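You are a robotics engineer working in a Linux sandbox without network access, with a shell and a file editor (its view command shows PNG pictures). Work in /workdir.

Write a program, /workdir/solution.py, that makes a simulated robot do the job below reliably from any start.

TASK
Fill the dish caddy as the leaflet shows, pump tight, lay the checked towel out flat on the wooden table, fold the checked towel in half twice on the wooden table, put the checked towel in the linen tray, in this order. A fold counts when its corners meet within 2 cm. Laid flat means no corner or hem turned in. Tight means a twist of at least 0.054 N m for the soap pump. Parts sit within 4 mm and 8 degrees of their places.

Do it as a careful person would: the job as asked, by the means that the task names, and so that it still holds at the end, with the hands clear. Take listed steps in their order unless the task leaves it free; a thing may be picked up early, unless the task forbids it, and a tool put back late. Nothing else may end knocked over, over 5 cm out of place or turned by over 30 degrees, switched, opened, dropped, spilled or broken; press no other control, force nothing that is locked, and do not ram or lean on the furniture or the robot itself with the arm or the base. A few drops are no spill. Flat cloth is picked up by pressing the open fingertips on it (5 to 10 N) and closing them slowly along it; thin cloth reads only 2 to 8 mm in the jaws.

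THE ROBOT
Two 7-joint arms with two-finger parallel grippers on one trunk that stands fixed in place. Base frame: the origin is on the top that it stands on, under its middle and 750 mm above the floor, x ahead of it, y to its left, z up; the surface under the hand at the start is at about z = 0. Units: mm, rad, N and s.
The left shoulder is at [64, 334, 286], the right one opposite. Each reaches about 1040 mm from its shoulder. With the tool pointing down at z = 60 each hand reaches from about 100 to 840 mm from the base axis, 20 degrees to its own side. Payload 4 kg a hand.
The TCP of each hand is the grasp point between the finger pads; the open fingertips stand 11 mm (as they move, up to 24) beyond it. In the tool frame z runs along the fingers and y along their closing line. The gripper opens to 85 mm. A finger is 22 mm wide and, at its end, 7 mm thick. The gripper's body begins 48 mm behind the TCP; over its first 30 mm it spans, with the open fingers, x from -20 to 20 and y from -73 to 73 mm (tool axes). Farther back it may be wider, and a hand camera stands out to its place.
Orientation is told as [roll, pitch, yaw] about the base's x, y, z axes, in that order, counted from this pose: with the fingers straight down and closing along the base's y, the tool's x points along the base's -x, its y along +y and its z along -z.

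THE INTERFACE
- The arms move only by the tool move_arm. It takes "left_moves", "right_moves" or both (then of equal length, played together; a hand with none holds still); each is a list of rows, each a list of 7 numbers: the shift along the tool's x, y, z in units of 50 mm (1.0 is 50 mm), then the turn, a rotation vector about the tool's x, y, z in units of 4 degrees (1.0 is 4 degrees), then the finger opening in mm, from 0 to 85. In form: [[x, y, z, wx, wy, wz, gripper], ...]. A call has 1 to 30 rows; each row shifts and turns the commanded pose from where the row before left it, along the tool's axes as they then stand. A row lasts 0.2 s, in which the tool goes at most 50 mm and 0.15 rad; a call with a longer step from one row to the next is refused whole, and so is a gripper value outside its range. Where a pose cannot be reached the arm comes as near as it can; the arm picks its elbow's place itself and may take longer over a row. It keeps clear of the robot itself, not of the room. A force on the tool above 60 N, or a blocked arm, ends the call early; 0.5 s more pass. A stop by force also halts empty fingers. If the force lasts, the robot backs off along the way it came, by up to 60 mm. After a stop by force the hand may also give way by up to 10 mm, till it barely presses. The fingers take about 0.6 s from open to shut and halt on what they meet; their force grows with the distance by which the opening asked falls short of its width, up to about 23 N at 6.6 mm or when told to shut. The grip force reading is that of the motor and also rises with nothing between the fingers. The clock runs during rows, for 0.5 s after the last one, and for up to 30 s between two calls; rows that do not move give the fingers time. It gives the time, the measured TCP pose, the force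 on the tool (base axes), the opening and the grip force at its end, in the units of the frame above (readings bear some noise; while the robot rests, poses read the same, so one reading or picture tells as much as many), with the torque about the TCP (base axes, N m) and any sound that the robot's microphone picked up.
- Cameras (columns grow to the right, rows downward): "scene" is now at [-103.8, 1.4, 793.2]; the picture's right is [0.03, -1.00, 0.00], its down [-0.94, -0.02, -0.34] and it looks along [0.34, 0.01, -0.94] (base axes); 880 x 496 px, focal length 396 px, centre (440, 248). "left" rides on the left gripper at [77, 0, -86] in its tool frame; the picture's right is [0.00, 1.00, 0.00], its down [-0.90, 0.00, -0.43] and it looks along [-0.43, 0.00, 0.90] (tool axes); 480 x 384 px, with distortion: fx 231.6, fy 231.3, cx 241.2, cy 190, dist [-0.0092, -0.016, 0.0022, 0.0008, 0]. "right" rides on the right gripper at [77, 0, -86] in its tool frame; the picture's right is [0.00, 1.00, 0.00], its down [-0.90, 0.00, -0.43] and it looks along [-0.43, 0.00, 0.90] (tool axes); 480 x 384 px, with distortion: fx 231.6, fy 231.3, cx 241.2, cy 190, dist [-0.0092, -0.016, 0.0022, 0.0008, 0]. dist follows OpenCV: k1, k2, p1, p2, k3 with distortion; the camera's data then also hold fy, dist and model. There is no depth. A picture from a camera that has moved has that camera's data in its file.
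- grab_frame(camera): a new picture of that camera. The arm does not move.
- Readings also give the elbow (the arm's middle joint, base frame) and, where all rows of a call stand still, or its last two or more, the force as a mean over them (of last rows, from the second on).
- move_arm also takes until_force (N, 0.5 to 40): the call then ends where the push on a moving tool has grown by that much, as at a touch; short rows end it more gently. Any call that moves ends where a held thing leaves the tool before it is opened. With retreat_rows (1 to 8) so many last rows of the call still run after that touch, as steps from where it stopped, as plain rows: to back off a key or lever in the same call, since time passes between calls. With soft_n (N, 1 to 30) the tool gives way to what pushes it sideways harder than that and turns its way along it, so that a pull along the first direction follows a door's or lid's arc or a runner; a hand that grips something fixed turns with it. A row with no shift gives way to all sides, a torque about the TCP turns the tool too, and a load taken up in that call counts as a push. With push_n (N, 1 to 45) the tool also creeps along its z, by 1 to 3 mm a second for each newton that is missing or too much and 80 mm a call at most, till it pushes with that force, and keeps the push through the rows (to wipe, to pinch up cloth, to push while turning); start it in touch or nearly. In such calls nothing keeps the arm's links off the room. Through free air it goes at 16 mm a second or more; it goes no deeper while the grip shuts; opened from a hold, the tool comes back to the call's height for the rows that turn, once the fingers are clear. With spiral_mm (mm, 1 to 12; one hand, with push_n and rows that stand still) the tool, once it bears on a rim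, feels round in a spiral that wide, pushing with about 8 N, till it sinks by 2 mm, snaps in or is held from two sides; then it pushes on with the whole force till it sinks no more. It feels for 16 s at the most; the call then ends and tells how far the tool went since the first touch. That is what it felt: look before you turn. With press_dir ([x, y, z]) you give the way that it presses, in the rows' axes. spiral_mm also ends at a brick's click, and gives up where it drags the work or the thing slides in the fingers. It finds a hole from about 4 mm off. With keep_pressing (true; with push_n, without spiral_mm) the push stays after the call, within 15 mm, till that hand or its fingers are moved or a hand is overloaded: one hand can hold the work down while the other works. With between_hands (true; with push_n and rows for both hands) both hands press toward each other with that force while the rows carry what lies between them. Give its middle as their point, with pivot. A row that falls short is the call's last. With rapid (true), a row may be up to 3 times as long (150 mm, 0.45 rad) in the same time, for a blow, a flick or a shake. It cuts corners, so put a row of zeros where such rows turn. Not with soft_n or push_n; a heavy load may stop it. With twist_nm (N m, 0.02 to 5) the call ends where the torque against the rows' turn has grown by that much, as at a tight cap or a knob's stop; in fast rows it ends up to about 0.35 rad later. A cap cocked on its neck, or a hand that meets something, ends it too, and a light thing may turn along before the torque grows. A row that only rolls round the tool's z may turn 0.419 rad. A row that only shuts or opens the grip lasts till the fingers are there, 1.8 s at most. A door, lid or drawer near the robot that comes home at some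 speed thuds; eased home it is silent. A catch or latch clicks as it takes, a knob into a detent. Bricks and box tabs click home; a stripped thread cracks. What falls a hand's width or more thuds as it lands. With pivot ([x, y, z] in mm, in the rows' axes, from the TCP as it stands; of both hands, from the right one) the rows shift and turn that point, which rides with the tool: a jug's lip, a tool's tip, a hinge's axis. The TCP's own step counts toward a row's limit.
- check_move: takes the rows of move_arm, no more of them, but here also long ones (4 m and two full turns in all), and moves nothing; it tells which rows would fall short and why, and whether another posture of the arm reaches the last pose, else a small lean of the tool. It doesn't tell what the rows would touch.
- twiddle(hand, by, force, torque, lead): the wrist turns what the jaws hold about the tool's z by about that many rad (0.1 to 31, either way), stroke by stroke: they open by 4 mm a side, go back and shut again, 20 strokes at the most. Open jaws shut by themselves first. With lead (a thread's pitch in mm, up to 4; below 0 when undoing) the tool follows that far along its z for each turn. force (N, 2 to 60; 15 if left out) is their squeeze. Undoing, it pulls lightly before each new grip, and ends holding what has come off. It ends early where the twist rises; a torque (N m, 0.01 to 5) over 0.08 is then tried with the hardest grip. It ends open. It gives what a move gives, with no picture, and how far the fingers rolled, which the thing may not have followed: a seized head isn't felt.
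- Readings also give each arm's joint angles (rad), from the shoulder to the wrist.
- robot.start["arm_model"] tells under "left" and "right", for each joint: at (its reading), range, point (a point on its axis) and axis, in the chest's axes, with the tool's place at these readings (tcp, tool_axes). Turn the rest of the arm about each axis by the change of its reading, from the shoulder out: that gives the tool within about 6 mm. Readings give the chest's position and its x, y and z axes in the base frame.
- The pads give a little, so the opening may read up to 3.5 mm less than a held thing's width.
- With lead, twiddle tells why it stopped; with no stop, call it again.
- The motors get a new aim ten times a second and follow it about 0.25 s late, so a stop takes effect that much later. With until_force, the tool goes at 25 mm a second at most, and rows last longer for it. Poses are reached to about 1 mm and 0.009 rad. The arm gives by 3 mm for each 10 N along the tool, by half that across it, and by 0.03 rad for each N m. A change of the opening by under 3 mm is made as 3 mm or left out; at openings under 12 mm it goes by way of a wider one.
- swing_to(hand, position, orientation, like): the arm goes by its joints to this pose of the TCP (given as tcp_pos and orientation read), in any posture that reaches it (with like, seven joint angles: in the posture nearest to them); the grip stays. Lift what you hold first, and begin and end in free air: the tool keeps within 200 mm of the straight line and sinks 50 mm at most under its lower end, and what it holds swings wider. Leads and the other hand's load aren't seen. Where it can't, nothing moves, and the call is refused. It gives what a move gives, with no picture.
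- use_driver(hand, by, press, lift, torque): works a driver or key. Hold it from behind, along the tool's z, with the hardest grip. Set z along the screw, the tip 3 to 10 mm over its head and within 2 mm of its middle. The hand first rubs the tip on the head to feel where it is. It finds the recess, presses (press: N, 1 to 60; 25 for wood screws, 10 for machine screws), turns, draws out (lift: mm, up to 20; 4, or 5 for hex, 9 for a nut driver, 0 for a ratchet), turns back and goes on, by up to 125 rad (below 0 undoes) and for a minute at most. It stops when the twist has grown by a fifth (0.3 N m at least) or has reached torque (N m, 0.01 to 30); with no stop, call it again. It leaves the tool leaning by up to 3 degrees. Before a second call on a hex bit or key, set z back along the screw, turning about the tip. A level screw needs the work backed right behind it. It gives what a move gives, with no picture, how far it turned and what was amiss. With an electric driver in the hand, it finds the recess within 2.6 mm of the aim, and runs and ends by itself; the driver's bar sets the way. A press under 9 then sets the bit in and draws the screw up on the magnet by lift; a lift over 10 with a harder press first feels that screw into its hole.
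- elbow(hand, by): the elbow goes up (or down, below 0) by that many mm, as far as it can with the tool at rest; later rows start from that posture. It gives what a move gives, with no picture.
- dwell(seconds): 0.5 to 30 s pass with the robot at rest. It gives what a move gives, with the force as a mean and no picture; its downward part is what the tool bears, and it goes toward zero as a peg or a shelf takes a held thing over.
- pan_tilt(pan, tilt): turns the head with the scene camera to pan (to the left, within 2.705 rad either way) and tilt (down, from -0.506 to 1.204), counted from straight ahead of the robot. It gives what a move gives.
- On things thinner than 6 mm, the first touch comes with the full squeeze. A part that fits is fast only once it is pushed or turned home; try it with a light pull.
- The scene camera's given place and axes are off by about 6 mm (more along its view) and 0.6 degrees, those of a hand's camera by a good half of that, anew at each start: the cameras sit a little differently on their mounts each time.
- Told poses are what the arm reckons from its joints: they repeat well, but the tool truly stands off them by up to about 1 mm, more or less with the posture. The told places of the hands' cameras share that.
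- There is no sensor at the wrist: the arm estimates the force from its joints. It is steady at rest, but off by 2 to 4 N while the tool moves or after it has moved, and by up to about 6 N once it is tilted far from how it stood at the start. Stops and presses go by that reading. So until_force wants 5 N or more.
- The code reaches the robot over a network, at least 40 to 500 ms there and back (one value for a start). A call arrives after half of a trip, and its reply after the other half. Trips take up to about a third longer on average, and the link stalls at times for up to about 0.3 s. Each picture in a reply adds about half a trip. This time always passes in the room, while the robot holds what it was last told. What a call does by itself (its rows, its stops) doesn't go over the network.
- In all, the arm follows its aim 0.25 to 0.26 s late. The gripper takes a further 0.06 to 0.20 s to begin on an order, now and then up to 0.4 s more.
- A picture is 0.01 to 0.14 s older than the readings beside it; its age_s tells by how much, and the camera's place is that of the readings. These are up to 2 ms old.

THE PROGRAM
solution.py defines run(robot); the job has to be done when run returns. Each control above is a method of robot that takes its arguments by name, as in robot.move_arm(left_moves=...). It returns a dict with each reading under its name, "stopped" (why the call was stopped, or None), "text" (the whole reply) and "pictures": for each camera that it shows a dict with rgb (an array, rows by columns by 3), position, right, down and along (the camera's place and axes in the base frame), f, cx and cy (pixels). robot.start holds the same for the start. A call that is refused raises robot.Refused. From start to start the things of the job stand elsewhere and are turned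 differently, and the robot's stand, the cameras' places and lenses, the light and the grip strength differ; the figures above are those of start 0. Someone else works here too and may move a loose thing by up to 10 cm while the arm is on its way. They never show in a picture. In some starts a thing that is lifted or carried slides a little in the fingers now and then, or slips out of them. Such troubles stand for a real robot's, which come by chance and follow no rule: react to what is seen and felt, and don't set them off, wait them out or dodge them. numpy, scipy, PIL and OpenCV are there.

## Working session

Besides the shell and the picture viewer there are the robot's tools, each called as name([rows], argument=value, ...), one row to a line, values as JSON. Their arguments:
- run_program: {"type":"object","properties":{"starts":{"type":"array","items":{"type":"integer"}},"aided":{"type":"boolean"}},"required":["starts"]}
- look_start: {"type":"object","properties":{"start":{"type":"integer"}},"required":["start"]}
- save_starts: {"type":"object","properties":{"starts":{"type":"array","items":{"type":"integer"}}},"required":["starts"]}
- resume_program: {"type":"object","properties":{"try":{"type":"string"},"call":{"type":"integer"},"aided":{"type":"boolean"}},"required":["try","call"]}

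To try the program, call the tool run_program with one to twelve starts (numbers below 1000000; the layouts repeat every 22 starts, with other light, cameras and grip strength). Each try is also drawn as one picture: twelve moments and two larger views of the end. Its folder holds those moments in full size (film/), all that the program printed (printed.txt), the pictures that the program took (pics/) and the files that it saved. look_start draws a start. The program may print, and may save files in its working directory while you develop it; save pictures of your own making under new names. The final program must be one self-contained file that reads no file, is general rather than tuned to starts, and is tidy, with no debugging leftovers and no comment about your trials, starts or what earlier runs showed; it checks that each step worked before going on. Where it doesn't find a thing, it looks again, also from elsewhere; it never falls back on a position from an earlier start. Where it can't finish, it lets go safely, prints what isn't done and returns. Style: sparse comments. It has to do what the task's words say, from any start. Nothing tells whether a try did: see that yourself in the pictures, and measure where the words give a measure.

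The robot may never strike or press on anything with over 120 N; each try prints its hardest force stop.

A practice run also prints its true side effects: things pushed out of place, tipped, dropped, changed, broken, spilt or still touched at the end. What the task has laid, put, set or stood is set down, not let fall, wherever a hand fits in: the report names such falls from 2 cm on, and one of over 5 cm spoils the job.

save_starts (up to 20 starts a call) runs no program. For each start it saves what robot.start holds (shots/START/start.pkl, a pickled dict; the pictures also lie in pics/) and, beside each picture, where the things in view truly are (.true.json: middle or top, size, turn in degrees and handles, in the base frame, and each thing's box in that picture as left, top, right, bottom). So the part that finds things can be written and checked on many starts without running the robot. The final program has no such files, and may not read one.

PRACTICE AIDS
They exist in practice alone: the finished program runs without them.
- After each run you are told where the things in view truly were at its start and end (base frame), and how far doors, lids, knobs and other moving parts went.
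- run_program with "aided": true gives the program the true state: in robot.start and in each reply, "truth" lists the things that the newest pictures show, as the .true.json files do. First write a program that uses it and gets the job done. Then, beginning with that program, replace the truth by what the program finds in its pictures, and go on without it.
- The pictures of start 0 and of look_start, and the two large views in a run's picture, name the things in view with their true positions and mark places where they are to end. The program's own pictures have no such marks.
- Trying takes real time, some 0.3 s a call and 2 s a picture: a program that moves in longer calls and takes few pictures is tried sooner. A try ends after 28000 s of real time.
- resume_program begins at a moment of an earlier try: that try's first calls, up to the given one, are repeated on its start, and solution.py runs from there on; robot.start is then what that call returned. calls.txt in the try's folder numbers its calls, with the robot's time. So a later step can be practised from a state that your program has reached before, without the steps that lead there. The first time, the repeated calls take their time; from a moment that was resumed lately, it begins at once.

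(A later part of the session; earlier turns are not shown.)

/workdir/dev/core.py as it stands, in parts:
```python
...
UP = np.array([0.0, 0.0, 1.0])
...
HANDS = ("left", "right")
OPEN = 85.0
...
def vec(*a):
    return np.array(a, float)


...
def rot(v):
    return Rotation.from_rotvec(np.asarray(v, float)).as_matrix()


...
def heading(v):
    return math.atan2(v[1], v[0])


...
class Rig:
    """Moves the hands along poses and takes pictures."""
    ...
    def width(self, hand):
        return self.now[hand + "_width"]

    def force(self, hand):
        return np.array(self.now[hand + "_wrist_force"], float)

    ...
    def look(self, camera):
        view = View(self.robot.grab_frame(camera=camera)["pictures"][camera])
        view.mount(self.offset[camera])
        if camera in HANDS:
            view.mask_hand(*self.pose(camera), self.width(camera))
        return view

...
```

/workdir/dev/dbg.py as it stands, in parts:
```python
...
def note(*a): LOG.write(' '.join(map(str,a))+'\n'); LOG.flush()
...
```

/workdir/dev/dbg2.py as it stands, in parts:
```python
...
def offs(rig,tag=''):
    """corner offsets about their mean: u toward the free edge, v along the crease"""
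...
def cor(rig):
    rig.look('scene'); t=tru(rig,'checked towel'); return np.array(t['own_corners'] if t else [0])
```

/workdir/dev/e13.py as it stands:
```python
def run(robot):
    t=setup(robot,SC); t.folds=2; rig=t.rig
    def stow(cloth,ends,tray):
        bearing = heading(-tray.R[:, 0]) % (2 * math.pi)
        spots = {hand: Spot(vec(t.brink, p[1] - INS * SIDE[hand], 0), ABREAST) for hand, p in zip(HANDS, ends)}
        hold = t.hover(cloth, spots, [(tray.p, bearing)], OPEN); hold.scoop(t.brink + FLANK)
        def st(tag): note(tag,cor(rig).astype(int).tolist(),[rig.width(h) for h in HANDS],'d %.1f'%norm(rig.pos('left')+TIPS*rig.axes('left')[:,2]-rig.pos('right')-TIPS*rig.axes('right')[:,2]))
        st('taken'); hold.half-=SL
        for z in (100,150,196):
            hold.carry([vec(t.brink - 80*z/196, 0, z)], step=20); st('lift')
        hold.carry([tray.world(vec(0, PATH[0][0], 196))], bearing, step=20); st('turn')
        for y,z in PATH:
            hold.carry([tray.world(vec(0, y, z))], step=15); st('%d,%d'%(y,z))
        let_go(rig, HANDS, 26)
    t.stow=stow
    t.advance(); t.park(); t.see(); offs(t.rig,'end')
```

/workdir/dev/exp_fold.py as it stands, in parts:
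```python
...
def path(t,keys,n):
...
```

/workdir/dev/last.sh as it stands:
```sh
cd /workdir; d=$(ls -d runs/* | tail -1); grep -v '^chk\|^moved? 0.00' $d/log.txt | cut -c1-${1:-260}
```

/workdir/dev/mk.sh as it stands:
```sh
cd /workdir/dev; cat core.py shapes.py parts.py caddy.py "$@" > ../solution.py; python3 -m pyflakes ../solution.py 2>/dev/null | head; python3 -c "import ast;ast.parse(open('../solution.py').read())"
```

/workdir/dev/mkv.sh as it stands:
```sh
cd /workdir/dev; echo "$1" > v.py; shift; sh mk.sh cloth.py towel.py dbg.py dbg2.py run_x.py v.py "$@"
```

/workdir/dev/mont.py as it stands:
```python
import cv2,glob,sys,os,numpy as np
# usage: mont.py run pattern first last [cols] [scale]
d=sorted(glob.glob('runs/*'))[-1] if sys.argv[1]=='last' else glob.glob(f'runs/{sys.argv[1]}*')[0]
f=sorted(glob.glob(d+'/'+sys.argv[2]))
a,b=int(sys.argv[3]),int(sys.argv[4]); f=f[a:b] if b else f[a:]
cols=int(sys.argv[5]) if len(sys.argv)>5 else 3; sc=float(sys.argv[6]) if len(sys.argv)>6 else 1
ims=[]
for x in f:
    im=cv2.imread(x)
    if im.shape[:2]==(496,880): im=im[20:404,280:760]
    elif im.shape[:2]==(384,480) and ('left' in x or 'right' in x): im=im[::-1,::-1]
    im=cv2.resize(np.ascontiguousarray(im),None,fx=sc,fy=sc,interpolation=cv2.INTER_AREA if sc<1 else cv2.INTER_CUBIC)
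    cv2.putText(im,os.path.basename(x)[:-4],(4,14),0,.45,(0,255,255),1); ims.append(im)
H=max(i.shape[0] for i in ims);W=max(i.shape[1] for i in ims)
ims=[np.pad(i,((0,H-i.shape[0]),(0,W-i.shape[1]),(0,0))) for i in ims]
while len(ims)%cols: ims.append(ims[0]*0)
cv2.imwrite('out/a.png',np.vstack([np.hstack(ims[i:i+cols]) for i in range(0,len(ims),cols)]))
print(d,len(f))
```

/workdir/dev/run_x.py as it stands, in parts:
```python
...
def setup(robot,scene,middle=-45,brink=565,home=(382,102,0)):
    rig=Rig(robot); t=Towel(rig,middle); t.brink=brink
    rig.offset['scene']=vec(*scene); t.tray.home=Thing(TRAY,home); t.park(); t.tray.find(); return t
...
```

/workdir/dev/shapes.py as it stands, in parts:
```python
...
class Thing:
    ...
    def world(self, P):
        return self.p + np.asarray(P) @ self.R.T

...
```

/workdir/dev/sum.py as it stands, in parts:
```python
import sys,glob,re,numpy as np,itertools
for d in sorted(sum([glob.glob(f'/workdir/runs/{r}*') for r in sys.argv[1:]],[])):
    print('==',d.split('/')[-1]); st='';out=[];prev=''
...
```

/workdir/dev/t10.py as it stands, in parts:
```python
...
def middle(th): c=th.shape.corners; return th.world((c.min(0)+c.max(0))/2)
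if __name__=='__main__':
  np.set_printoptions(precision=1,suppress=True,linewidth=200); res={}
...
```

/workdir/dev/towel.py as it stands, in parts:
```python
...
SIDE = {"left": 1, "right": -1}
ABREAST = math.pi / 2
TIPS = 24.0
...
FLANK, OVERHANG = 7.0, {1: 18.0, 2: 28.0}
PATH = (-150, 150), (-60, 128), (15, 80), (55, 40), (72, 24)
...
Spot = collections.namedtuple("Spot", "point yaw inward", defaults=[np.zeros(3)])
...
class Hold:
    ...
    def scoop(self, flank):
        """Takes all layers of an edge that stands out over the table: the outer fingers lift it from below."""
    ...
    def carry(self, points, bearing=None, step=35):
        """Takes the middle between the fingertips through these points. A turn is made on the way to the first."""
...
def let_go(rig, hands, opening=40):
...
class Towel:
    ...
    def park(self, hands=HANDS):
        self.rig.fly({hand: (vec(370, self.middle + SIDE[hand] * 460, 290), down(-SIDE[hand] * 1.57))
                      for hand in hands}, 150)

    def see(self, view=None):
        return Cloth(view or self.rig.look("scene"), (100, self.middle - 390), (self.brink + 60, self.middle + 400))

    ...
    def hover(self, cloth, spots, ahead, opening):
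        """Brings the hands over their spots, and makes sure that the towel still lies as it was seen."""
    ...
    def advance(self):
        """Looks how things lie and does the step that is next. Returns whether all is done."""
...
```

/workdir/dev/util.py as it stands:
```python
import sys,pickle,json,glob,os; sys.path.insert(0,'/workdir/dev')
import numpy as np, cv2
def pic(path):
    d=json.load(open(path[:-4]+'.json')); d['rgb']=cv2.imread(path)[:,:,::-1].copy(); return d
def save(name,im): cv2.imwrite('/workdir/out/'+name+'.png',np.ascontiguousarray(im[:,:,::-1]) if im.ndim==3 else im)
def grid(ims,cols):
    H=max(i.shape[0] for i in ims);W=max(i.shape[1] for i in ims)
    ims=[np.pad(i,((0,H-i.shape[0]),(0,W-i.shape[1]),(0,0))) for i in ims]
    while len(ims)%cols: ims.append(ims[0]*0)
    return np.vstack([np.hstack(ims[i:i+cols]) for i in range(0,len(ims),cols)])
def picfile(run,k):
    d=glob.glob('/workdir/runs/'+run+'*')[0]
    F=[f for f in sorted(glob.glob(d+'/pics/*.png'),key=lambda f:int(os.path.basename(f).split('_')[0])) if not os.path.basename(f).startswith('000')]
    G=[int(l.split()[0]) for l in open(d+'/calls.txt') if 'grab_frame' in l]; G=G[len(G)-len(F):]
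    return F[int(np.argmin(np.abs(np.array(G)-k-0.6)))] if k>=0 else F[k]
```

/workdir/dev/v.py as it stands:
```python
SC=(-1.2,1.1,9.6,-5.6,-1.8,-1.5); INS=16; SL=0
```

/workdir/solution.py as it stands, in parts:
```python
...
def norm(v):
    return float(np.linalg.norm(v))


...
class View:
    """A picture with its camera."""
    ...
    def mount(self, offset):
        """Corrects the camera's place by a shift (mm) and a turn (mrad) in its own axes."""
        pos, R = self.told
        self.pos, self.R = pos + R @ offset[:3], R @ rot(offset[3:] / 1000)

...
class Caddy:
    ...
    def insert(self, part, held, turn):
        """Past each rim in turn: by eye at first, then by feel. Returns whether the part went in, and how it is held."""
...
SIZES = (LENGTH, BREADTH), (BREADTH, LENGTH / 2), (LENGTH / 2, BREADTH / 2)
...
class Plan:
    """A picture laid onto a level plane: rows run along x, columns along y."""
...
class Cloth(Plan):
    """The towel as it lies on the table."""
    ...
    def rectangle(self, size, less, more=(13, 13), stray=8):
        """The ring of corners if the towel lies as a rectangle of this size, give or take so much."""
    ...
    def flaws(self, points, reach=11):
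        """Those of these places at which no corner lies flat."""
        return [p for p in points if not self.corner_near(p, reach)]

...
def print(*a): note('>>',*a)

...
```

```bash
cd /workdir; sh dev/last.sh
```

```text
see #4 t419 a0.26 [[432, -127], [600, -127], [601, 127], [432, 122]] TRUE [[431, 121, 2], [433, 123, 3], [436, 117, 7], [430, 116, 2]] 0.26 13.0 GAPS [3, 8, 5, 8, 8, 8]
in tray [233.3 376.5   2. ] [-1.5  1. ]
rect (246.0, 164.0) [0.2 8.5 0.6 5.1] stray 2.6
loose flaws []
flanks {'left': np.float64(572.3656964263159), 'right': np.float64(573.6656964263159)}
taken [[443, 121, 2], [445, 123, 3], [450, 119, 6], [442, 115, 2]] [10.7, 6.1] d 214.3
lift [[455, 122, 1], [456, 124, 2], [459, 121, 5], [454, 116, 1]] [10.7, 6.1] d 213.9
lift [[476, 82, 1], [468, 80, 2], [484, 123, 30], [535, 117, 14]] [10.7, 6.1] d 213.7
lift [[471, 14, 1], [462, 8, 1], [459, 122, 78], [504, 116, 59]] [10.7, 6.1] d 213.3
turn [[473, 76, 1], [487, 79, 1], [243, 85, 79], [250, 123, 58]] [3.2, 5.5] d 213.8
-150,150 [[468, 74, 1], [482, 74, 1], [243, 87, 33], [254, 126, 13]] [3.2, 5.5] d 213.5
-60,128 [[471, 69, 1], [485, 70, 1], [243, 139, 27], [265, 124, 18]] [3.2, 5.5] d 214.0
15,80 [[466, 82, 1], [479, 90, 1], [243, 193, 6], [246, 180, 7]] [2.9, 5.5] d 213.9
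55,40 [[464, 96, 15], [477, 106, 21], [246, 202, 6], [251, 189, 7]] [2.9, 5.5] d 214.4
72,24 [[467, 108, 40], [479, 120, 43], [246, 213, 7], [253, 200, 7]] [2.9, 5.5] d 214.8
see #41 t473 a0.34 [[247, 198]] TRUE [[467, 109, 42], [479, 121, 44], [246, 211, 6], [253, 199, 8]] 0.32 44.0 GAPS [17, 14]
OFFS end u [-106 -118  115  108] v [ 51  39 -51 -39] z [42 44  6  8] max 253 top 44.0
```

```bash
cd /workdir; sh dev/mkv.sh "SC=(-1.2,1.1,9.6,-5.6,-1.8,-1.5); INS=28; SL=2" e13.py
```

```text
(no output)
```

resume_program(try="089_start5", call=208, aided=true)

```text
start 5: the program ran to its end; ended at 474 s after 42 calls; force stops 0; side effects: towel tray was pushed out of place; picture: runs/092_start5/film.png
truly, at the start (base frame, mm): drip cup middle [518.0, -598.0, 23.0], turned 10.0 degrees; palm brush middle [374.0, -434.0, 38.0], turned -81.0 degrees; dish sponge middle [348.0, -629.0, 34.0], turned 154.0 degrees; soap flask middle [357.0, -543.0, 57.0], turned -165.0 degrees; soap pump middle [491.0, -421.0, 9.0], turned 72.0 degrees; checked towel middle [288.0, -255.0, 18.0], its own corners [[342.0, -347.0, 1.0], [378.0, -260.0, 1.0], [159.0, -184.0, 1.0], [141.0, -191.0, 1.0]], 23% lying open; wooden table top [165.0, -230.0, 0.0], turned -90.0 degrees; towel tray top [348.0, 69.0, 4.0], turned 97.0 degrees; caddy board middle [365.0, -560.0, 35.0], turned 90.0 degrees; dish caddy middle [260.0, -560.0, 22.0], turned 90.0 degrees; linen tray middle [348.0, 69.0, 14.0], turned 97.0 degrees
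truly, at the end (base frame, mm): drip cup middle [518.0, -598.0, 23.0], turned 10.0 degrees; palm brush middle [374.0, -434.0, 38.0], turned -81.0 degrees; dish sponge middle [348.0, -629.0, 34.0], turned 154.0 degrees; soap flask middle [357.0, -543.0, 57.0], turned -165.0 degrees; soap pump middle [491.0, -421.0, 9.0], turned 72.0 degrees; checked towel middle [394.0, 270.0, 14.0], its own corners [[421.0, 141.0, 48.0], [424.0, 143.0, 47.0], [247.0, 213.0, 6.0], [250.0, 214.0, 5.0]], 28% lying open; wooden table top [165.0, -230.0, 0.0], turned -90.0 degrees; towel tray top [366.0, 257.0, 4.0], turned 90.0 degrees; caddy board middle [365.0, -560.0, 35.0], turned 90.0 degrees; dish caddy middle [260.0, -560.0, 22.0], turned 90.0 degrees; linen tray middle [366.0, 257.0, 14.0], turned 90.0 degrees; caddy leaflet middle [-6.0, -654.0, 133.0], turned 96.0 degrees
```

```bash
cd /workdir; sh dev/last.sh | tail -13
```

```text
flanks {'left': np.float64(573.065696426316), 'right': np.float64(572.965696426316)}
taken [[443, 120, 2], [445, 122, 3], [448, 117, 7], [442, 115, 2]] [11.9, 6.4] d 190.2
lift [[455, 118, 1], [455, 121, 2], [458, 117, 5], [453, 113, 1]] [11.9, 6.4] d 186.3
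lift [[480, 82, 1], [470, 83, 3], [485, 122, 28], [533, 113, 12]] [11.9, 6.4] d 186.3
lift [[463, 1, 1], [456, -5, 2], [471, 123, 73], [512, 111, 57]] [11.9, 6.4] d 186.3
turn [[432, 66, 1], [437, 61, 3], [242, 88, 76], [249, 126, 66]] [2.3, 6.1] d 184.9
-150,150 [[431, 57, 1], [435, 51, 2], [242, 99, 29], [251, 131, 21]] [2.3, 6.1] d 186.2
-60,128 [[432, 56, 1], [433, 52, 2], [243, 138, 23], [260, 130, 18]] [2.3, 6.1] d 185.2
15,80 [[414, 88, 1], [413, 89, 3], [243, 185, 5], [242, 191, 5]] [2.3, 6.1] d 187.4
55,40 [[416, 111, 34], [418, 114, 36], [246, 204, 7], [248, 205, 5]] [2.3, 4.1] d 185.9
72,24 [[421, 141, 48], [424, 143, 47], [247, 214, 6], [250, 214, 5]] [2.3, 4.1] d 186.8
see #41 t473 a0.30 [[249, 203]] TRUE [[421, 141, 48], [424, 143, 47], [247, 213, 6], [250, 214, 5]] 0.28 48.0 GAPS [4, 3]
OFFS end u [-86 -88  88  86] v [ 37  35 -35 -36] z [48 47  6  5] max 195 top 48.0
```

```bash
cd /workdir; cat > dev/e14.py <<'E'
def run(robot):
    t=setup(robot,SC); t.folds=2; rig=t.rig
    tr=Rig.trace
    def trace(s,paths,grips=None,**o):
        if grips is not None and len(grips)==14:
            for a,b in ((0,5),(5,8),(8,11),(11,14)):
                s.look('left'); tr(s,{h:p[a:b] for h,p in paths.items()},grips[a:b],**o); note('w',grips[b-1],[(s.width(h),s.now[h+'_grip_force'],s.force(h)) for h in HANDS])
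            s.look('left'); s.look('right'); return
        return tr(s,paths,grips,**o)
    Rig.trace=trace
    def stow(cloth,ends,tray):
        bearing = heading(-tray.R[:, 0]) % (2 * math.pi)
        spots = {hand: Spot(vec(t.brink, p[1] - INS * SIDE[hand], 0), ABREAST) for hand, p in zip(HANDS, ends)}
        hold = t.hover(cloth, spots, [(tray.p, bearing)], OPEN); hold.scoop(t.brink + FLANK)
        def st(tag): note(tag,cor(rig).astype(int).tolist(),[(rig.width(h),rig.now[h+'_grip_force']) for h in HANDS])
        st('taken'); hold.half-=SL; rig.look('left')
        for z in (100,150,196):
            hold.carry([vec(t.brink - 80*z/196, 0, z)], step=20); st('lift')
        rig.look('left'); rig.look('right')
    t.stow=stow
    t.advance()
E
sh dev/mkv.sh "SC=(-1.2,1.1,9.6,-5.6,-1.8,-1.5); INS=22; SL=2" e14.py
```

```text
(no output)
```

resume_program(try="089_start5", call=208, aided=true)

```text
start 5: the program ran to its end; ended at 454 s after 36 calls; force stops 0; side effects: towel tray was pushed out of place; green towel is still touched; picture: runs/093_start5/film.png
truly, at the start (base frame, mm): drip cup middle [518.0, -598.0, 23.0], turned 10.0 degrees; palm brush middle [374.0, -434.0, 38.0], turned -81.0 degrees; dish sponge middle [348.0, -629.0, 34.0], turned 154.0 degrees; soap flask middle [357.0, -543.0, 57.0], turned -165.0 degrees; soap pump middle [491.0, -421.0, 9.0], turned 72.0 degrees; checked towel middle [288.0, -255.0, 18.0], its own corners [[342.0, -347.0, 1.0], [378.0, -260.0, 1.0], [159.0, -184.0, 1.0], [141.0, -191.0, 1.0]], 23% lying open; wooden table top [165.0, -230.0, 0.0], turned -90.0 degrees; towel tray top [348.0, 69.0, 4.0], turned 97.0 degrees; caddy board middle [365.0, -560.0, 35.0], turned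 90.0 degrees; dish caddy middle [260.0, -560.0, 22.0], turned 90.0 degrees; linen tray middle [348.0, 69.0, 14.0], turned 97.0 degrees
truly, at the end (base frame, mm): palm brush middle [374.0, -434.0, 38.0], turned -81.0 degrees; soap pump middle [491.0, -421.0, 9.0], turned 72.0 degrees; checked towel middle [485.0, -19.0, 119.0], its own corners [[467.0, 31.0, 1.0], [462.0, 33.0, 3.0], [462.0, 119.0, 74.0], [509.0, 115.0, 56.0]], 9% lying open; wooden table top [165.0, -230.0, 0.0], turned -90.0 degrees; towel tray top [366.0, 257.0, 4.0], turned 90.0 degrees; linen tray middle [366.0, 257.0, 14.0], turned 90.0 degrees
```

```bash
cd /workdir; sh dev/last.sh | tail -10; python3 dev/mont.py last 'pics/*[ft].png' 0 0 3 0.9
```

```text
loose flaws []
flanks {'left': np.float64(572.6656964263159), 'right': np.float64(573.065696426316)}
w 46.36363636363636 [(46.7, 0.0, array([0.3, 0.7, 1.8])), (46.4, 0.1, array([ 0.4,  0.6, -1.9]))]
w 23.18181818181818 [(23.2, 0.1, array([-0.7,  1.2,  1.6])), (23.2, 0.0, array([ 0.7, -1.4, -2.2]))]
w 0.0 [(11.9, 28.6, array([-0.6,  1.3,  2.8])), (4.9, 28.9, array([-0.5,  0.1,  0. ]))]
w 0 [(11.9, 28.7, array([-1.2,  0.9,  4.2])), (5.2, 28.5, array([0.2, 0.8, 3.5]))]
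taken [[442, 120, 2], [444, 123, 3], [449, 118, 6], [441, 115, 2]] [(11.6, 28.7), (4.1, 28.8)]
lift [[452, 120, 1], [453, 122, 2], [457, 119, 5], [451, 114, 1]] [(11.6, 28.2), (4.1, 28.6)]
lift [[474, 82, 1], [465, 81, 3], [487, 123, 29], [533, 115, 12]] [(11.6, 28.1), (4.1, 28.7)]
lift [[465, 37, 1], [460, 39, 2], [465, 120, 74], [514, 115, 58]] [(11.6, 28.5), (4.1, 28.4)]
runs/093_start5 9
```

View /workdir/out/a.png

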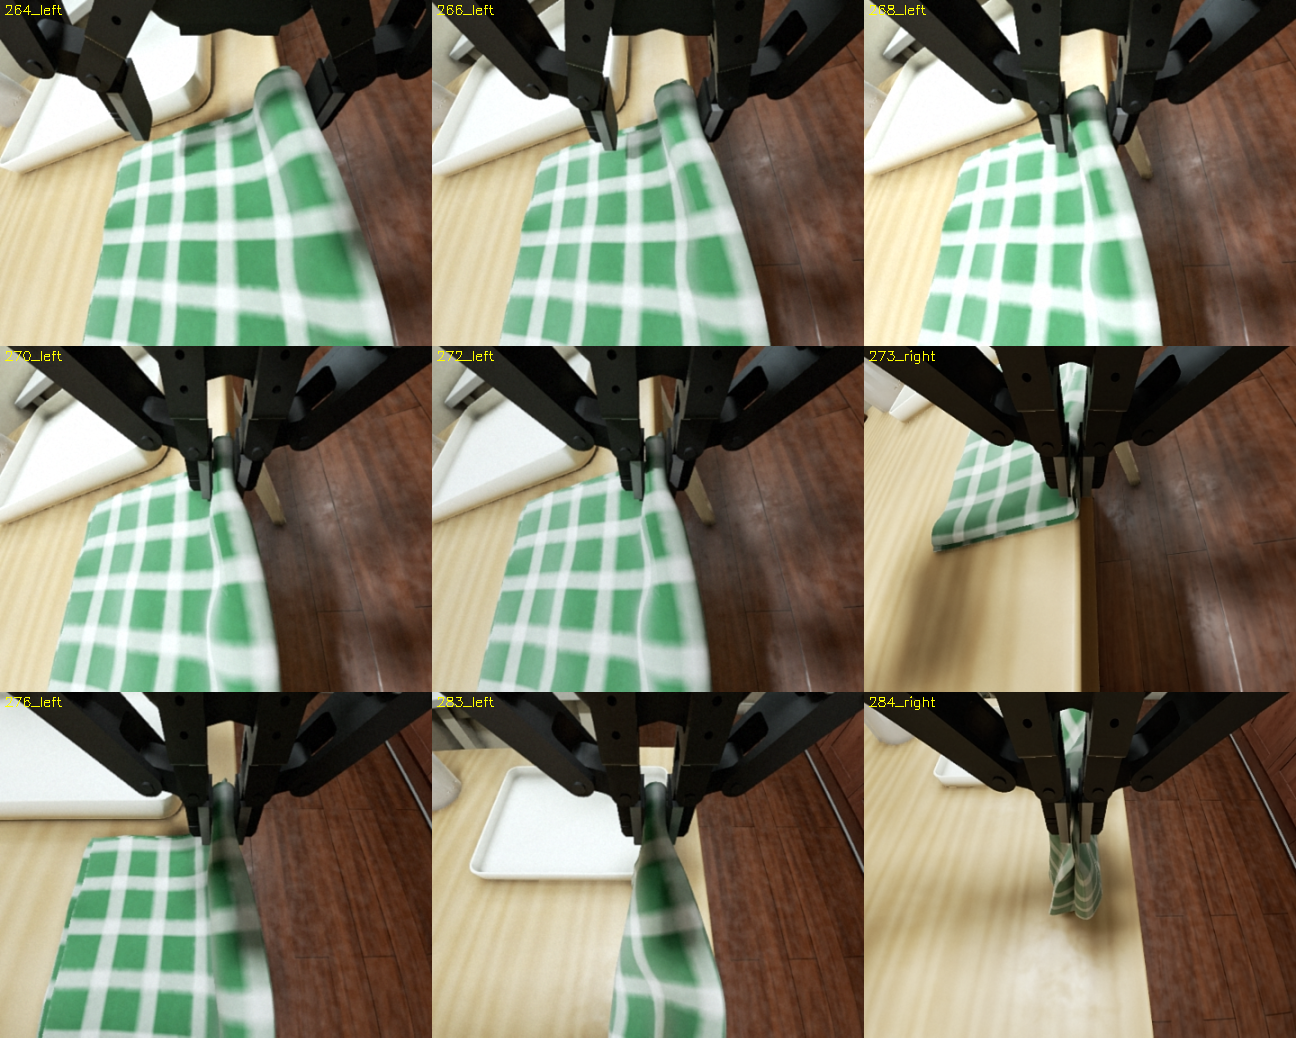

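```bash
cd /workdir; cat > dev/e14.py <<'E'
def run(robot):
    t=setup(robot,SC); t.folds=2; rig=t.rig
    tr=Rig.trace
    def trace(s,paths,grips=None,**o):
        r=tr(s,paths,grips,**o)
        if grips is not None and len(grips)==14:
            note('w',[s.width(h) for h in HANDS])
            base={h:paths[h][-1] for h in HANDS}
            for wide,dz,tilt in ((18,0,0),(18,0,-0.3),(18,4,0),(30,0,0),(18,-3,0),(18,0,0)):
                def P(h,dz,tilt):
                    p,R=base[h]; tip=p+TIPS*R[:,2]; R2=rot([0,tilt,0])@R; return tip-TIPS*R2[:,2]+dz*UP,R2
                tr(s,{h:[P(h,dz*f,tilt*f) for f in (0,0,.33,.66,1,1,1,1,1)] for h in HANDS},[wide]*6+[0]*3)
                note('re',wide,dz,tilt,[s.width(h) for h in HANDS])
                tr(s,{h:[P(h,dz*f,tilt*f) for f in (.66,.33,0)] for h in HANDS})
                note('   back',[s.width(h) for h in HANDS])
        return r
    Rig.trace=trace
    def stow(cloth,ends,tray):
        bearing = heading(-tray.R[:, 0]) % (2 * math.pi)
        spots = {hand: Spot(vec(t.brink, p[1] - INS * SIDE[hand], 0), ABREAST) for hand, p in zip(HANDS, ends)}
        hold = t.hover(cloth, spots, [(tray.p, bearing)], OPEN); hold.scoop(t.brink + FLANK)
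        def st(tag): note(tag,cor(rig).astype(int).tolist(),[rig.width(h) for h in HANDS])
        st('taken'); hold.half-=SL
        for z in (196,):
            hold.carry([vec(t.brink - 80*z/196, 0, z)], step=20); st('lift')
        hold.carry([tray.world(vec(0, PATH[0][0], 196))], bearing, step=20); st('turn')
        for y,z in PATH:
            hold.carry([tray.world(vec(0, y, z))], step=15); st('%d,%d'%(y,z))
        let_go(rig, HANDS, 26)
    t.stow=stow
    t.advance(); t.park(); t.see(); offs(t.rig,'end')
E
sh dev/mkv.sh "SC=(-1.2,1.1,9.6,-5.6,-1.8,-1.5); INS=22; SL=2" e14.py
```

```text
(no output)
```

resume_program(try="089_start5", call=208, aided=true)

```text
start 5: the program ran to its end; ended at 498 s after 50 calls; force stops 0; side effects: towel tray was pushed out of place; picture: runs/094_start5/film.png
truly, at the start (base frame, mm): drip cup middle [518.0, -598.0, 23.0], turned 10.0 degrees; palm brush middle [374.0, -434.0, 38.0], turned -81.0 degrees; dish sponge middle [348.0, -629.0, 34.0], turned 154.0 degrees; soap flask middle [357.0, -543.0, 57.0], turned -165.0 degrees; soap pump middle [491.0, -421.0, 9.0], turned 72.0 degrees; checked towel middle [288.0, -255.0, 18.0], its own corners [[342.0, -347.0, 1.0], [378.0, -260.0, 1.0], [159.0, -184.0, 1.0], [141.0, -191.0, 1.0]], 23% lying open; wooden table top [165.0, -230.0, 0.0], turned -90.0 degrees; towel tray top [348.0, 69.0, 4.0], turned 97.0 degrees; caddy board middle [365.0, -560.0, 35.0], turned 90.0 degrees; dish caddy middle [260.0, -560.0, 22.0], turned 90.0 degrees; linen tray middle [348.0, 69.0, 14.0], turned 97.0 degrees
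truly, at the end (base frame, mm): drip cup middle [518.0, -598.0, 23.0], turned 10.0 degrees; palm brush middle [374.0, -434.0, 38.0], turned -81.0 degrees; dish sponge middle [348.0, -629.0, 34.0], turned 154.0 degrees; soap flask middle [357.0, -543.0, 57.0], turned -165.0 degrees; soap pump middle [491.0, -421.0, 9.0], turned 72.0 degrees; checked towel middle [361.0, 295.0, 10.0], its own corners [[242.0, 214.0, 6.0], [242.0, 212.0, 8.0], [236.0, 238.0, 11.0], [245.0, 214.0, 5.0]], 24% lying open; wooden table top [165.0, -230.0, 0.0], turned -90.0 degrees; towel tray top [366.0, 257.0, 4.0], turned 90.0 degrees; caddy board middle [365.0, -560.0, 35.0], turned 90.0 degrees; dish caddy middle [260.0, -560.0, 22.0], turned 90.0 degrees; linen tray middle [366.0, 257.0, 14.0], turned 90.0 degrees; caddy leaflet middle [-6.0, -654.0, 133.0], turned 96.0 degrees
```

```bash
cd /workdir; sh dev/last.sh | tail -24
```

```text
flanks {'left': np.float64(572.7656964263159), 'right': np.float64(573.465696426316)}
w [11.9, 7.2]
re 18 0 0 [11.6, 6.1]
   back [11.3, 6.4]
re 18 0 -0.3 [4.1, 5.5]
   back [4.1, 4.3]
re 18 4 0 [4.3, 4.9]
   back [4.3, 5.2]
re 30 0 0 [6.1, 5.5]
   back [6.4, 5.5]
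re 18 -3 0 [8.4, 8.1]
   back [8.1, 7.5]
re 18 0 0 [6.4, 6.7]
   back [6.4, 6.7]
taken [[448, 122, 2], [449, 124, 2], [469, 126, 7], [447, 116, 1]] [4.1, 4.1]
lift [[470, 123, 68], [469, 122, 68], [471, 132, 99], [497, 117, 64]] [4.1, 4.1]
turn [[243, 101, 66], [243, 99, 66], [234, 99, 98], [248, 124, 65]] [4.1, 4.1]
-150,150 [[242, 102, 22], [243, 100, 22], [234, 99, 54], [247, 125, 20]] [4.1, 4.1]
-60,128 [[242, 131, 22], [242, 129, 23], [235, 150, 42], [246, 131, 21]] [4.1, 4.1]
15,80 [[241, 195, 6], [242, 193, 8], [235, 219, 10], [245, 196, 5]] [4.1, 4.1]
55,40 [[243, 203, 6], [244, 201, 8], [237, 228, 11], [246, 203, 5]] [4.1, 4.1]
72,24 [[242, 214, 6], [242, 212, 8], [236, 239, 11], [245, 214, 5]] [4.1, 4.1]
see #49 t498 a0.25 [[505, 208]] TRUE [[242, 214, 6], [242, 212, 8], [236, 238, 11], [245, 214, 5]] 0.24 45.0 GAPS [3, 25, 3, 27, 5, 26]
OFFS end u [  6   8 -18   6] v [-1 -1  5 -4] z [ 6  8 11  5] max 27 top 45.0
```

```bash
cd /workdir; python3 dev/sum.py 089 085
```

```text
== 085_start0
slide#30 draw_out#40(a.20 c0) spread#57(a.30 c0) draw_out#77(a.54 c1) !the pinch missed the cloth draw_out#93(a.54 c1) spread#110(a.43 c1) !stopped in row 3 (left hand): the held thing left the tool spread#128(a.36 c1) spread#148(a.43 c1) spread#168(a.55 c2) spread#191(a.46 c1) !the pinch missed the cloth spread#209(a.47 c0) spread#232(a.54 c3) !the pinch missed the cloth spread#249(a.54 c3) !the pinch missed the cloth spread#265(a.54 c2) !the pinch missed the cloth spread#282(a.54 c2) spread#308(a.45 c0) !a hand fell short of its goal SHORT #328 l goal[ 380.  -254.7   45. ] at[427.2  38.  367. ] dR2.44 q[ 3.1 -0.8  1.5  1.2  0.7  1.8  0.2] ['l SHORT #330 l goal[427.1  38.  436.9] at[428.   38.3 374.7] dR0.01 q[ 3.1 -0.8  1.6  1.2  0.7  1.8  0.3] r goal !FAILED the left hand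 fell short of its goal t645 (a.45 c0)
== 085_start11
slide#29 draw_out#39(a.21 c0) spread#56(a.31 c0) spread#74(a.39 c2) lay_out#96(a.78 c3) fold_once#113(a1.00 c4 d1,5,-13,-4 z6 R-6,9,-6,-3,5) push_out#130(a.51 c4 G5,11 [[210,112,1],[543,116,9],[547,109,1],[211,107,1]] R1,-4,9,-3,3) fold_again#142(a.51 c4 G5,15 [[254,117,1],[589,121,6],[591,113,-6],[254,112,1]] R1,-6,11,-4,4) push_out#163(a.26 c4 G16 x[5,-6,-3,4] y[6,2,-6,-2] z[1,1,9,1] R0,6,-5,10,3) slide#176 stow#186(a.26 c3 G15 x[5,-7,-3,4] y[5,1,-5,-2] z[1,1,9,1] R-6,7,-7,14,4) slide#209 !DONE t444 (a.30 c3 G15 x[-2,1,0,2] y[1,-7,-3,8] z[6,6,9,5])
== 085_start19
slide#30 draw_out#40(a.24 c0) spread#56(a.26 c1) !stopped in row 3 (right hand): the held thing left the tool spread#68(a.26 c1) spread#86(a.54 c2) lay_out#108(a.77 c2) spread#125(a.99 c3 d-16,4,-33,-3 z7 R0,14,-13,-11,7) !the pinch missed the cloth lay_out#139(a1.00 c3 d-16,7,-32,-12 z27 R-6,12,-5,-10,7) fold_once#156(a1.01 c4 d-6,-3,-5,-1 z12 R-1,7,-5,1,5) push_out#173(a.52 c4 G10,12 [[211,114,12],[541,117,11],[546,112,1],[210,113,2]] R11,0,4,-2,3) fold_again#186(a.51 c4 G7,16 [[256,119,9],[588,122,6],[589,116,-9],[255,118,2]] R4,-3,7,-1,3) push_out#207(a.27 c2 G68 x[-10,-24,43,-10] y[4,-2,-5,2] z[3,1,10,2] R0,5,0,14,3) slide#222 stow#232(a.27 c2 G68 x[-10,-24,44,-10] y[4,-2,-5,2] z[3,1,10,2] R0,7,-1,18,3) slide#255 !DONE t511 (a.31 c1 G22 x[-3,0,3,-1] y[6,-9,-7,9] z[7,5,19,5])
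== 085_start3
slide#29 draw_out#39(a.23 c0) spread#57(a.35 c1) spread#79(a.63 c1) spread#103(a.61 c1) lay_out#125(a.57 c2) smooth#144(a.99 c4 d-8,0,-17,-6 z17 R-10,7,-5,-8,8) fold_once#159(a.99 c4 d-5,1,-19,-4 z17 R-13,4,2,-4,7) push_out#177(a.50 c3 G8,26 [[207,108,3],[544,110,1],[549,116,3],[227,107,19]] R6,-4,1,-3,6) fold_again#190(a.50 c3 G9,26 [[251,107,3],[587,115,-1],[593,121,1],[271,106,19]] R5,-5,1,-4,7) draw_out#211(a.27 c3 G35 x[3,-2,-17,17] y[1,-6,0,4] z[3,6,1,8] R0,6,0,20,4) draw_out#226(a.27 c2) spread#242(a.32 c1) spread#262(a.59 c2) lay_out#286(a.89 c3) lay_out#309(a1.00 c3 d-17,2,-37,-8 z10 R-5,-6,-1,6,9) lay_out#326(a1.00 c3 d-19,2,-38,-11 z8 R-5,-4,-4,8,8) lay_out#343(a1.00 c3 d-19,-2,-38,-10 z10 R-3,-2,-5,6,8) lay_out#360(a1.00 c3 d-21,-2,-38,-12 z11 R-4,-5,-6,7,10) lay_out#377(a1.00 c3 d-18,-2,-39,-11 z11 R-4,-2,-5,7,9) lay_out#394(a1.00 c3 d-19,-1,-40,-13 z11 R-5,-3,-5,5,9) lay_out#411(a1.00 c3 d-19,4,-38,-12 z11 R-4,-7,-3,8,11) lay_out#428(a.99 c3 d-22,2,-40,-14 z13 R-4,-7,-8,8,11) lay_out#446(a.99 c3 d-20,1,-40,-13 z12 R-5,-6,-7,8,11) !FAILED the towel could not be put away t886 (a.99 c3 d-20,1,-40,-13 z12)
== 089_start0
slide#30 draw_out#40(a.21 c0) !the pinch missed the cloth draw_out#56(a.21 c0) spread#74(a.38 c0) !stopped in row 3 (left hand): the held thing left the tool spread#86(a.39 c0) lay_out#106(a.73 c3) smooth#123(a1.00 c4 d-4,5,-8,-3 z2 R-13,9,-2,-1,5) fold_once#133(a1.00 c4 d-5,6,-9,2 z2 R-5,6,-5,-2,5) push_out#151(a.51 c4 G8,11 [[544,106,2],[208,109,1],[215,117,3],[546,114,4]] R7,-2,9,-6,4) fold_again#164(a.51 c4 G10,12 [[586,111,1],[249,106,1],[256,115,3],[587,120,4]] R11,-6,8,-4,5) push_out#185(a.26 c2 G20 x[9,-8,-2,0] y[-8,0,8,0] z[8,1,2,4] LOOSE R-2,11,-2,5,3) slide#200 stow#210(a.27 c2 G20 x[10,-8,-2,0] y[-8,0,7,0] z[8,1,2,4] LOOSE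 R-2,17,-2,6,4) slide#233 !DONE t522 (a.33 c1 G28 x[1,1,-1,-1] y[15,-6,-13,3] z[10,5,7,8])
== 089_start21
slide#29 draw_out#39(a.23 c0) draw_out#55(a.27 c0) spread#71(a.41 c1) skim#95(a.98 c2 d-4,1,-18,-3 z9 R-22,-1,-4,5,7) skim#108(a.98 c3 d-4,1,-14,-3 z9 R-22,-1,-5,5,7) skim#121(a.98 c3 d-2,1,-13,-3 z8 R-20,-2,-5,5,6) spread#134(a.98 c3 d-2,1,-13,-3 z7 R-20,-1,-5,5,6) !stopped in row 3 (left hand): the held thing left the tool spread#153(a.42 c0) spread#176(a.82 c3) !a hand fell short of its goal lay_out#200(a.87 c3) fold_once#219(a1.01 c4 d-3,4,-6,-1 z4 R-8,7,-4,1,4) push_out#236(a.51 c4 G6,9 [[213,115,2],[543,116,6],[548,110,1],[212,109,1]] R8,-2,2,-2,3) fold_again#248(a.51 c4 G7,12 [[257,120,2],[588,122,3],[592,116,-6],[256,113,1]] R2,-3,5,-3,6) push_out#269(a.26 c4 G10 x[0,-1,2,-1] y[2,5,-1,-5] z[2,4,8,1] R1,4,0,1,2) slide#284 stow#294(a.26 c4 G11 x[0,-1,3,-1] y[2,6,-2,-6] z[3,4,8,1] R0,7,-1,1,2) slide#317 !DONE t685 (a.32 c1 G16 x[0,-4,-1,6] y[-4,-5,1,8] z[5,6,10,5])
== 089_start3
slide#29 draw_out#39(a.23 c0) spread#56(a.35 c1) lay_out#74(a.59 c2) fold_once#91(a1.00 c4 d-6,1,-7,1 z11 R-6,-5,-2,9,6) push_out#108(a.51 c4 G8,12 [[547,106,1],[214,112,1],[209,118,2],[544,118,1]] R7,0,6,-1,3) fold_again#121(a.51 c4 G8,15 [[589,113,-8],[258,114,1],[253,120,2],[588,125,1]] R7,0,8,-3,3) push_out#142(a.26 c4 G13 x[0,4,1,-4] y[-6,-2,6,2] z[8,1,2,5] R-1,0,1,6,2) slide#157 stow#167(a.26 c4 G14 x[0,4,1,-4] y[-7,-1,6,3] z[8,1,2,5] R-1,0,1,8,3) slide#190 draw_out#200(a.31 c4 G14 x[4,4,-5,-3] y[2,4,0,-6] z[11,5,6,9] R30,11,22,22,6) slide#216 draw_out#226(a.13 c1 G71 x[-17,25,6,-15] y[-16,38,-8,-14] z[23,3,1,16]) draw_out#242(a.23 c1) spread#258(a.41 c1) spread#278(a.56 c2) spread#298(a.56 c2) skim#321(a.88 c2) skim#336(a.88 c2) skim#348(a.88 c2) lay_out#360(a.88 c2) skim#377(a.97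 c2 d-13,-6,-36,-3 z9 R-3,1,-26,0,9) skim#389(a.95 c3 d-13,4,-43,-5 z10 R-4,-24,-30,14,11) !FAILED the towel could not be put away t770 (a.95 c3 d-13,4,-43,-5 z10)
== 089_start5
slide#29 draw_out#39(a.24 c0) spread#56(a.29 c1) spread#76(a.46 c1) spread#96(a.43 c1) lay_out#118(a.83 c3) fold_once#135(a1.01 c4 d-3,-2,-14,0 z1 R2,3,-9,1,6) push_out#152(a.51 c4 G6,7 [[211,115,3],[542,113,5],[545,108,1],[210,109,2]] R5,2,10,-4,4) fold_again#164(a.51 c4 G6,9 [[257,120,2],[588,120,2],[590,115,-5],[255,114,2]] R5,1,6,-6,6) push_out#185(a.26 c4 G9 x[-1,0,4,-3] y[2,4,-2,-3] z[2,3,7,2] R1,4,1,6,2) slide#198 stow#208(a.26 c4 G8 x[-2,0,4,-2] y[2,4,-2,-3] z[2,3,7,2] R0,8,0,5,3) slide#232 !DONE t487 (a.31 c2 G15 x[1,-1,-3,2] y[-5,-5,1,10] z[6,7,10,5])
== 089_start7
slide#29 draw_out#40(a.22 c0) spread#57(a.30 c1) draw_out#75(a.58 c2) !the pinch missed the cloth draw_out#92(a.57 c3) spread#108(a.34 c0) draw_out#126(a.54 c2) spread#143(a.47 c1) spread#164(a.54 c2) lay_out#188(a.87 c2) skim#205(a.97 c2 d-20,-4,-33,-3 z4 R-6,7,-21,-9,9) skim#218(a.97 c3 d-20,-2,-26,-3 z3 R-8,6,-14,-8,9) skim#230(a.97 c3 d-19,-2,-26,-3 z3 R-8,6,-14,-8,8) lay_out#242(a.91 c4) !stopped in row 2 (left hand): the held thing left the tool skim#255(a.90 c3) skim#267(a.90 c4) skim#279(a.91 c4) lay_out#291(a.91 c4) lay_out#308(a.96 c4 d-57,4,-8,-6 z6 R-6,18,-30,-21,13) skim#327(a.98 c3 d-23,-4,-14,-5 z6 R-11,9,-19,-1,9) skim#339(a.99 c4 d-11,-4,-12,-5 z7 R-12,9,-14,0,10) skim#351(a.99 c4 d-11,-4,-12,-5 z7 R-12,9,-14,0,10) spread#363(a.99 c4 d-11,-4,-12,-5 z7 R-12,9,-14,-1,10) draw_out#388(a.91 c3) !FAILED the towel could not be put away t794 (a.91 c3)
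== 089_start8
slide#29 draw_out#39(a.22 c0) spread#55(a.34 c0) spread#77(a.56 c2) lay_out#99(a.88 c3) skim#116(a1.01 c4 d-5,1,-9,-3 z8 R-2,9,-4,2,9) fold_once#128(a1.01 c4 d-2,1,-8,-3 z1 R-1,9,-4,3,8) push_out#145(a.51 c4 G4,7 [[212,112,3],[545,116,3],[546,109,1],[212,108,3]] R4,0,10,-1,3) push_out#158(a.51 c4 G4,7 [[255,118,3],[589,120,2],[590,114,-1],[255,114,3]] R1,0,11,-2,3) fold_again#170(a.51 c4 G4,8 [[260,121,3],[594,119,0],[595,112,-3],[260,117,3]] R9,-2,-1,-1,4) push_out#191(a.26 c4 G13 x[1,-6,4,0] y[1,3,0,-3] z[3,4,11,3] R-1,6,2,5,2) slide#204 stow#214(a.26 c4 G13 x[1,-5,5,0] y[1,3,0,-4] z[3,3,11,3] R0,9,1,3,3) slide#238 !DONE t504 (a.32 c1 G19 x[-2,0,-2,4] y[-1,-10,2,9] z[5,5,9,5])
```

```bash
cd /workdir; cat dev/t27.py; cat dev/mock.py; cat dev/t23.py; ls runs | tr '\n' ' ' | tail -c 900
```

```text
import sys,time,re; sys.path.insert(0,'/workdir/dev'); from util import *
exec(open('/workdir/solution.py').read()); note=lambda *a:None
ims=[]
for a in sys.argv[2:]:
    run,ks=a.split(':'); L=open(glob.glob(f'/workdir/runs/{run}*/log.txt')[0]).read().split('\n'); S=[l for l in L if l.startswith('scene')]
    for k in ks.split(','):
        v=View(pic(picfile(run,int(k))))
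        if S: v.mount(vec(*map(float,re.findall(r'-?\d+\.\d*',S[0])[:6])))
        c=Cloth(v,(100,-440),(625,360)); im=c.rgb.copy(); ix=lambda p:tuple(int(x) for x in ((p[:2]-c.low)/c.res)[::-1])
        for p in c.edge: im[ix(p)[::-1]]=(255,0,0)
        for i in c.tips(): cv2.circle(im,ix(c.edge[i]),3,(0,0,255),1)
        for q in c.corners: cv2.circle(im,ix(q.point),7,(255,0,255),1)
        im=im[::-1,::-1][:300,40:].copy(); cv2.putText(im,run[-3:]+':'+k,(3,14),0,.5,(255,255,0),1); ims.append(im)
save('a',grid(ims,int(sys.argv[1])))
from util import *
import math,os
os.chdir('/workdir/out')
exec(open('/workdir/solution.py').read())
class Mock:
    class Refused(Exception): pass
    def __init__(s,pics,start=0):
        s.start=pickle.load(open(f'/workdir/shots/{start}/start.pkl','rb')); s.now=dict(s.start); s.pics=pics; s.i=0
        s.arm={h:Arm(s.start['arm_model'][h],np.array(s.start['chest position'])) for h in HANDS}
        s.now['stopped']=None; s.now['text']=''
    def reply(s): s.now=dict(s.now); return s.now
    def grab_frame(s,camera):
        r={}; r['pictures']={camera:pic('/workdir/'+s.pics[min(s.i,len(s.pics)-1)])}; s.i+=1; return r
    def put(s,h,p,R,q):
        s.now[h+'_tcp_pos']=p.round(1).tolist(); s.now[h+'_orientation']=Rotation.from_matrix(R@POINTING_DOWN).as_euler('xyz').tolist(); s.now[h+'_joint angles']=q.tolist()
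        s.now[h+'_elbow']=s.arm[h].forward(q)[2][3].tolist()
    def move_arm(s,**k):
        s.now=dict(s.now)
        for h in HANDS:
            if h+'_moves' in k:
                p=np.array(s.now[h+'_tcp_pos']);R=Rotation.from_euler('xyz',s.now[h+'_orientation']).as_matrix()@POINTING_DOWN;q=np.array(s.now[h+'_joint angles']);w=9
                for r in k[h+'_moves']:
                    assert norm(r[:3])<=1.001 and norm(r[3:6])*math.radians(4)<=.1501 and 0<=r[6]<=85,r
                    p=p+R@np.array(r[:3])*50;R=R@rot(np.array(r[3:6])*math.radians(4)); q,miss=s.arm[h].follow(q,p,R); w=min(w,s.arm[h].margin(q),9 if miss<3 else -1)
                if w<-.02: note('   tight',h,p,round(w,2),q)
                s.put(h,p,R,q); s.now[h+'_width']=max(r[6],2.3)
        s.now['t']+=.5+.2*len(k.get('left_moves') or k['right_moves']); return s.now
    def swing_to(s,hand,position,orientation,like):
        note('   swing',hand); s.put(hand,np.array(position),Rotation.from_euler('xyz',orientation).as_matrix()@POINTING_DOWN,np.array(like)); return s.reply()
    def elbow(s,hand,by): return s.reply()
    def pan_tilt(s,**k): return s.reply()
    def dwell(s,**k): return s.reply()
from mock import *
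import mock,time,glob,re
def go(run,k,**st):
    t0=time.time(); L=open(glob.glob(f'/workdir/runs/{run}*/log.txt')[0]).read().split('\n'); S=[l for l in L if l.startswith('scene')]
    rig=Rig(Mock([picfile(run,k)[9:]])); t=Towel(rig,5 if run.endswith('t11') else -45); t.brink=566; t.tray.home=Thing(TRAY,(382,102,0)); t.__dict__.update(st)
    if S: rig.offset['scene']=vec(*map(float,re.findall(r'-?\d+\.\d*',S[0])[:6]))
    note('---',run,k)
    try: t.advance()
    except Failed as e: note('FAILED',e)
for a in sys.argv[1:]:
    run,ks,*st=a.split(':')
    for k in ks.split(','): go(run,int(k),**eval('dict(%s)'%''.join(st)))

031_start7 032_start0 032_start11 032_start19 032_start3 033_start0 033_start11 033_start19 033_start3 034_start0 034_start11 034_start19 034_start3 035_start0 036_start0 037_start0 038_start0 039_start0 040_start0 041_start0 042_start0 043_start0 044_start0 045_start0 046_start0 047_start0 048_start0 049_start0 050_start0 051_start0 052_start0 053_start0 054_start0 055_start0 056_start0 057_start0 058_start0 059_start0 060_start0 061_start0 062_start0 063_start0 064_start0 065_start0 066_start0 067_start0 068_start0 069_start0 070_start0 071_start0 072_start0 073_start0 074_start0 075_start0 076_start0 077_start0 078_start0 079_start0 080_start0 081_start0 082_start0 083_start0 084_start0 085_start0 085_start11 085_start19 085_start3 086_start3 087_start3 088_start3 089_start0 089_start21 089_start3 089_start5 089_start7 089_start8 090_start5 091_start5 092_start5 093_start5 094_start5 
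```

```bash
cd /workdir; cat > dev/t28.py <<'E'
# corners of nearly flat towels that fail the strict test: zoomed patches with the true corner
import sys,time,re; sys.path.insert(0,'/workdir/dev'); from util import *
exec(open('/workdir/solution.py').read()); note=lambda *a:None
def states(*runs):
    for d in sorted(sum([glob.glob(f'/workdir/runs/{r}*') for r in runs],[])):
        run=d.split('/')[-1]; L=open(d+'/log.txt').read().split('\n'); S=[l for l in L if l.startswith('scene')]
        for l in L:
            m=re.match(r'see #(\d+) t(\d+) a([\d.]+) (\[.*?\]) TRUE (\[\[.*?\]\]) ([\d.]+)',l)
            if not m: continue
            try: v=View(pic(picfile(run,int(m[1]))))
            except Exception as e: continue
            if S: v.mount(vec(*map(float,re.findall(r'-?\d+\.\d*',S[0])[:6])))
            yield run,int(m[1]),float(m[3]),v,np.array(eval(m[5]),float),float(m[6])
if __name__=='__main__':
  ims=[];seen=[]
  for run,k,a,v,C,op in states(*sys.argv[1:]):
    if a<0.94: continue
    c=Cloth(v,(100,-440),(625,360)); ring=c.rectangle(SIZES[0],(45,65),(18,18),25)
    if ring is None: continue
    for p in c.flaws(ring):
        t=min(C,key=lambda q:norm(q-p))
        if any(r==run and norm(t-q)<2.5 for r,q in seen): continue
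        seen.append((run,t))
        P=Plan(v,p[:2]-60,p[:2]+60,120/180,2); im=P.rgb.copy(); ix=lambda p:tuple(int(x) for x in ((p[:2]-P.low)/P.res)[::-1])
        for e in c.edge[::2]: cv2.circle(im,ix(e),0,(255,0,0),1)
        cv2.circle(im,ix(p),3,(0,0,255),1); cv2.circle(im,ix(t),3,(255,0,255),1)
        for q in c.corners: cv2.circle(im,ix(q.point),8,(0,0,0),1)
        im=im[::-1,::-1][:180,:180].copy(); cv2.putText(im,f'{run[1:3]}.{run[9:]}:{k} z{t[2]:.0f} o{op}',(3,12),0,.42,(0,0,255),1); ims.append(im)
  print(len(ims)); save('a',grid(ims[:42],7))
E
python3 dev/t28.py 085 089
```

```text
(no output)
```

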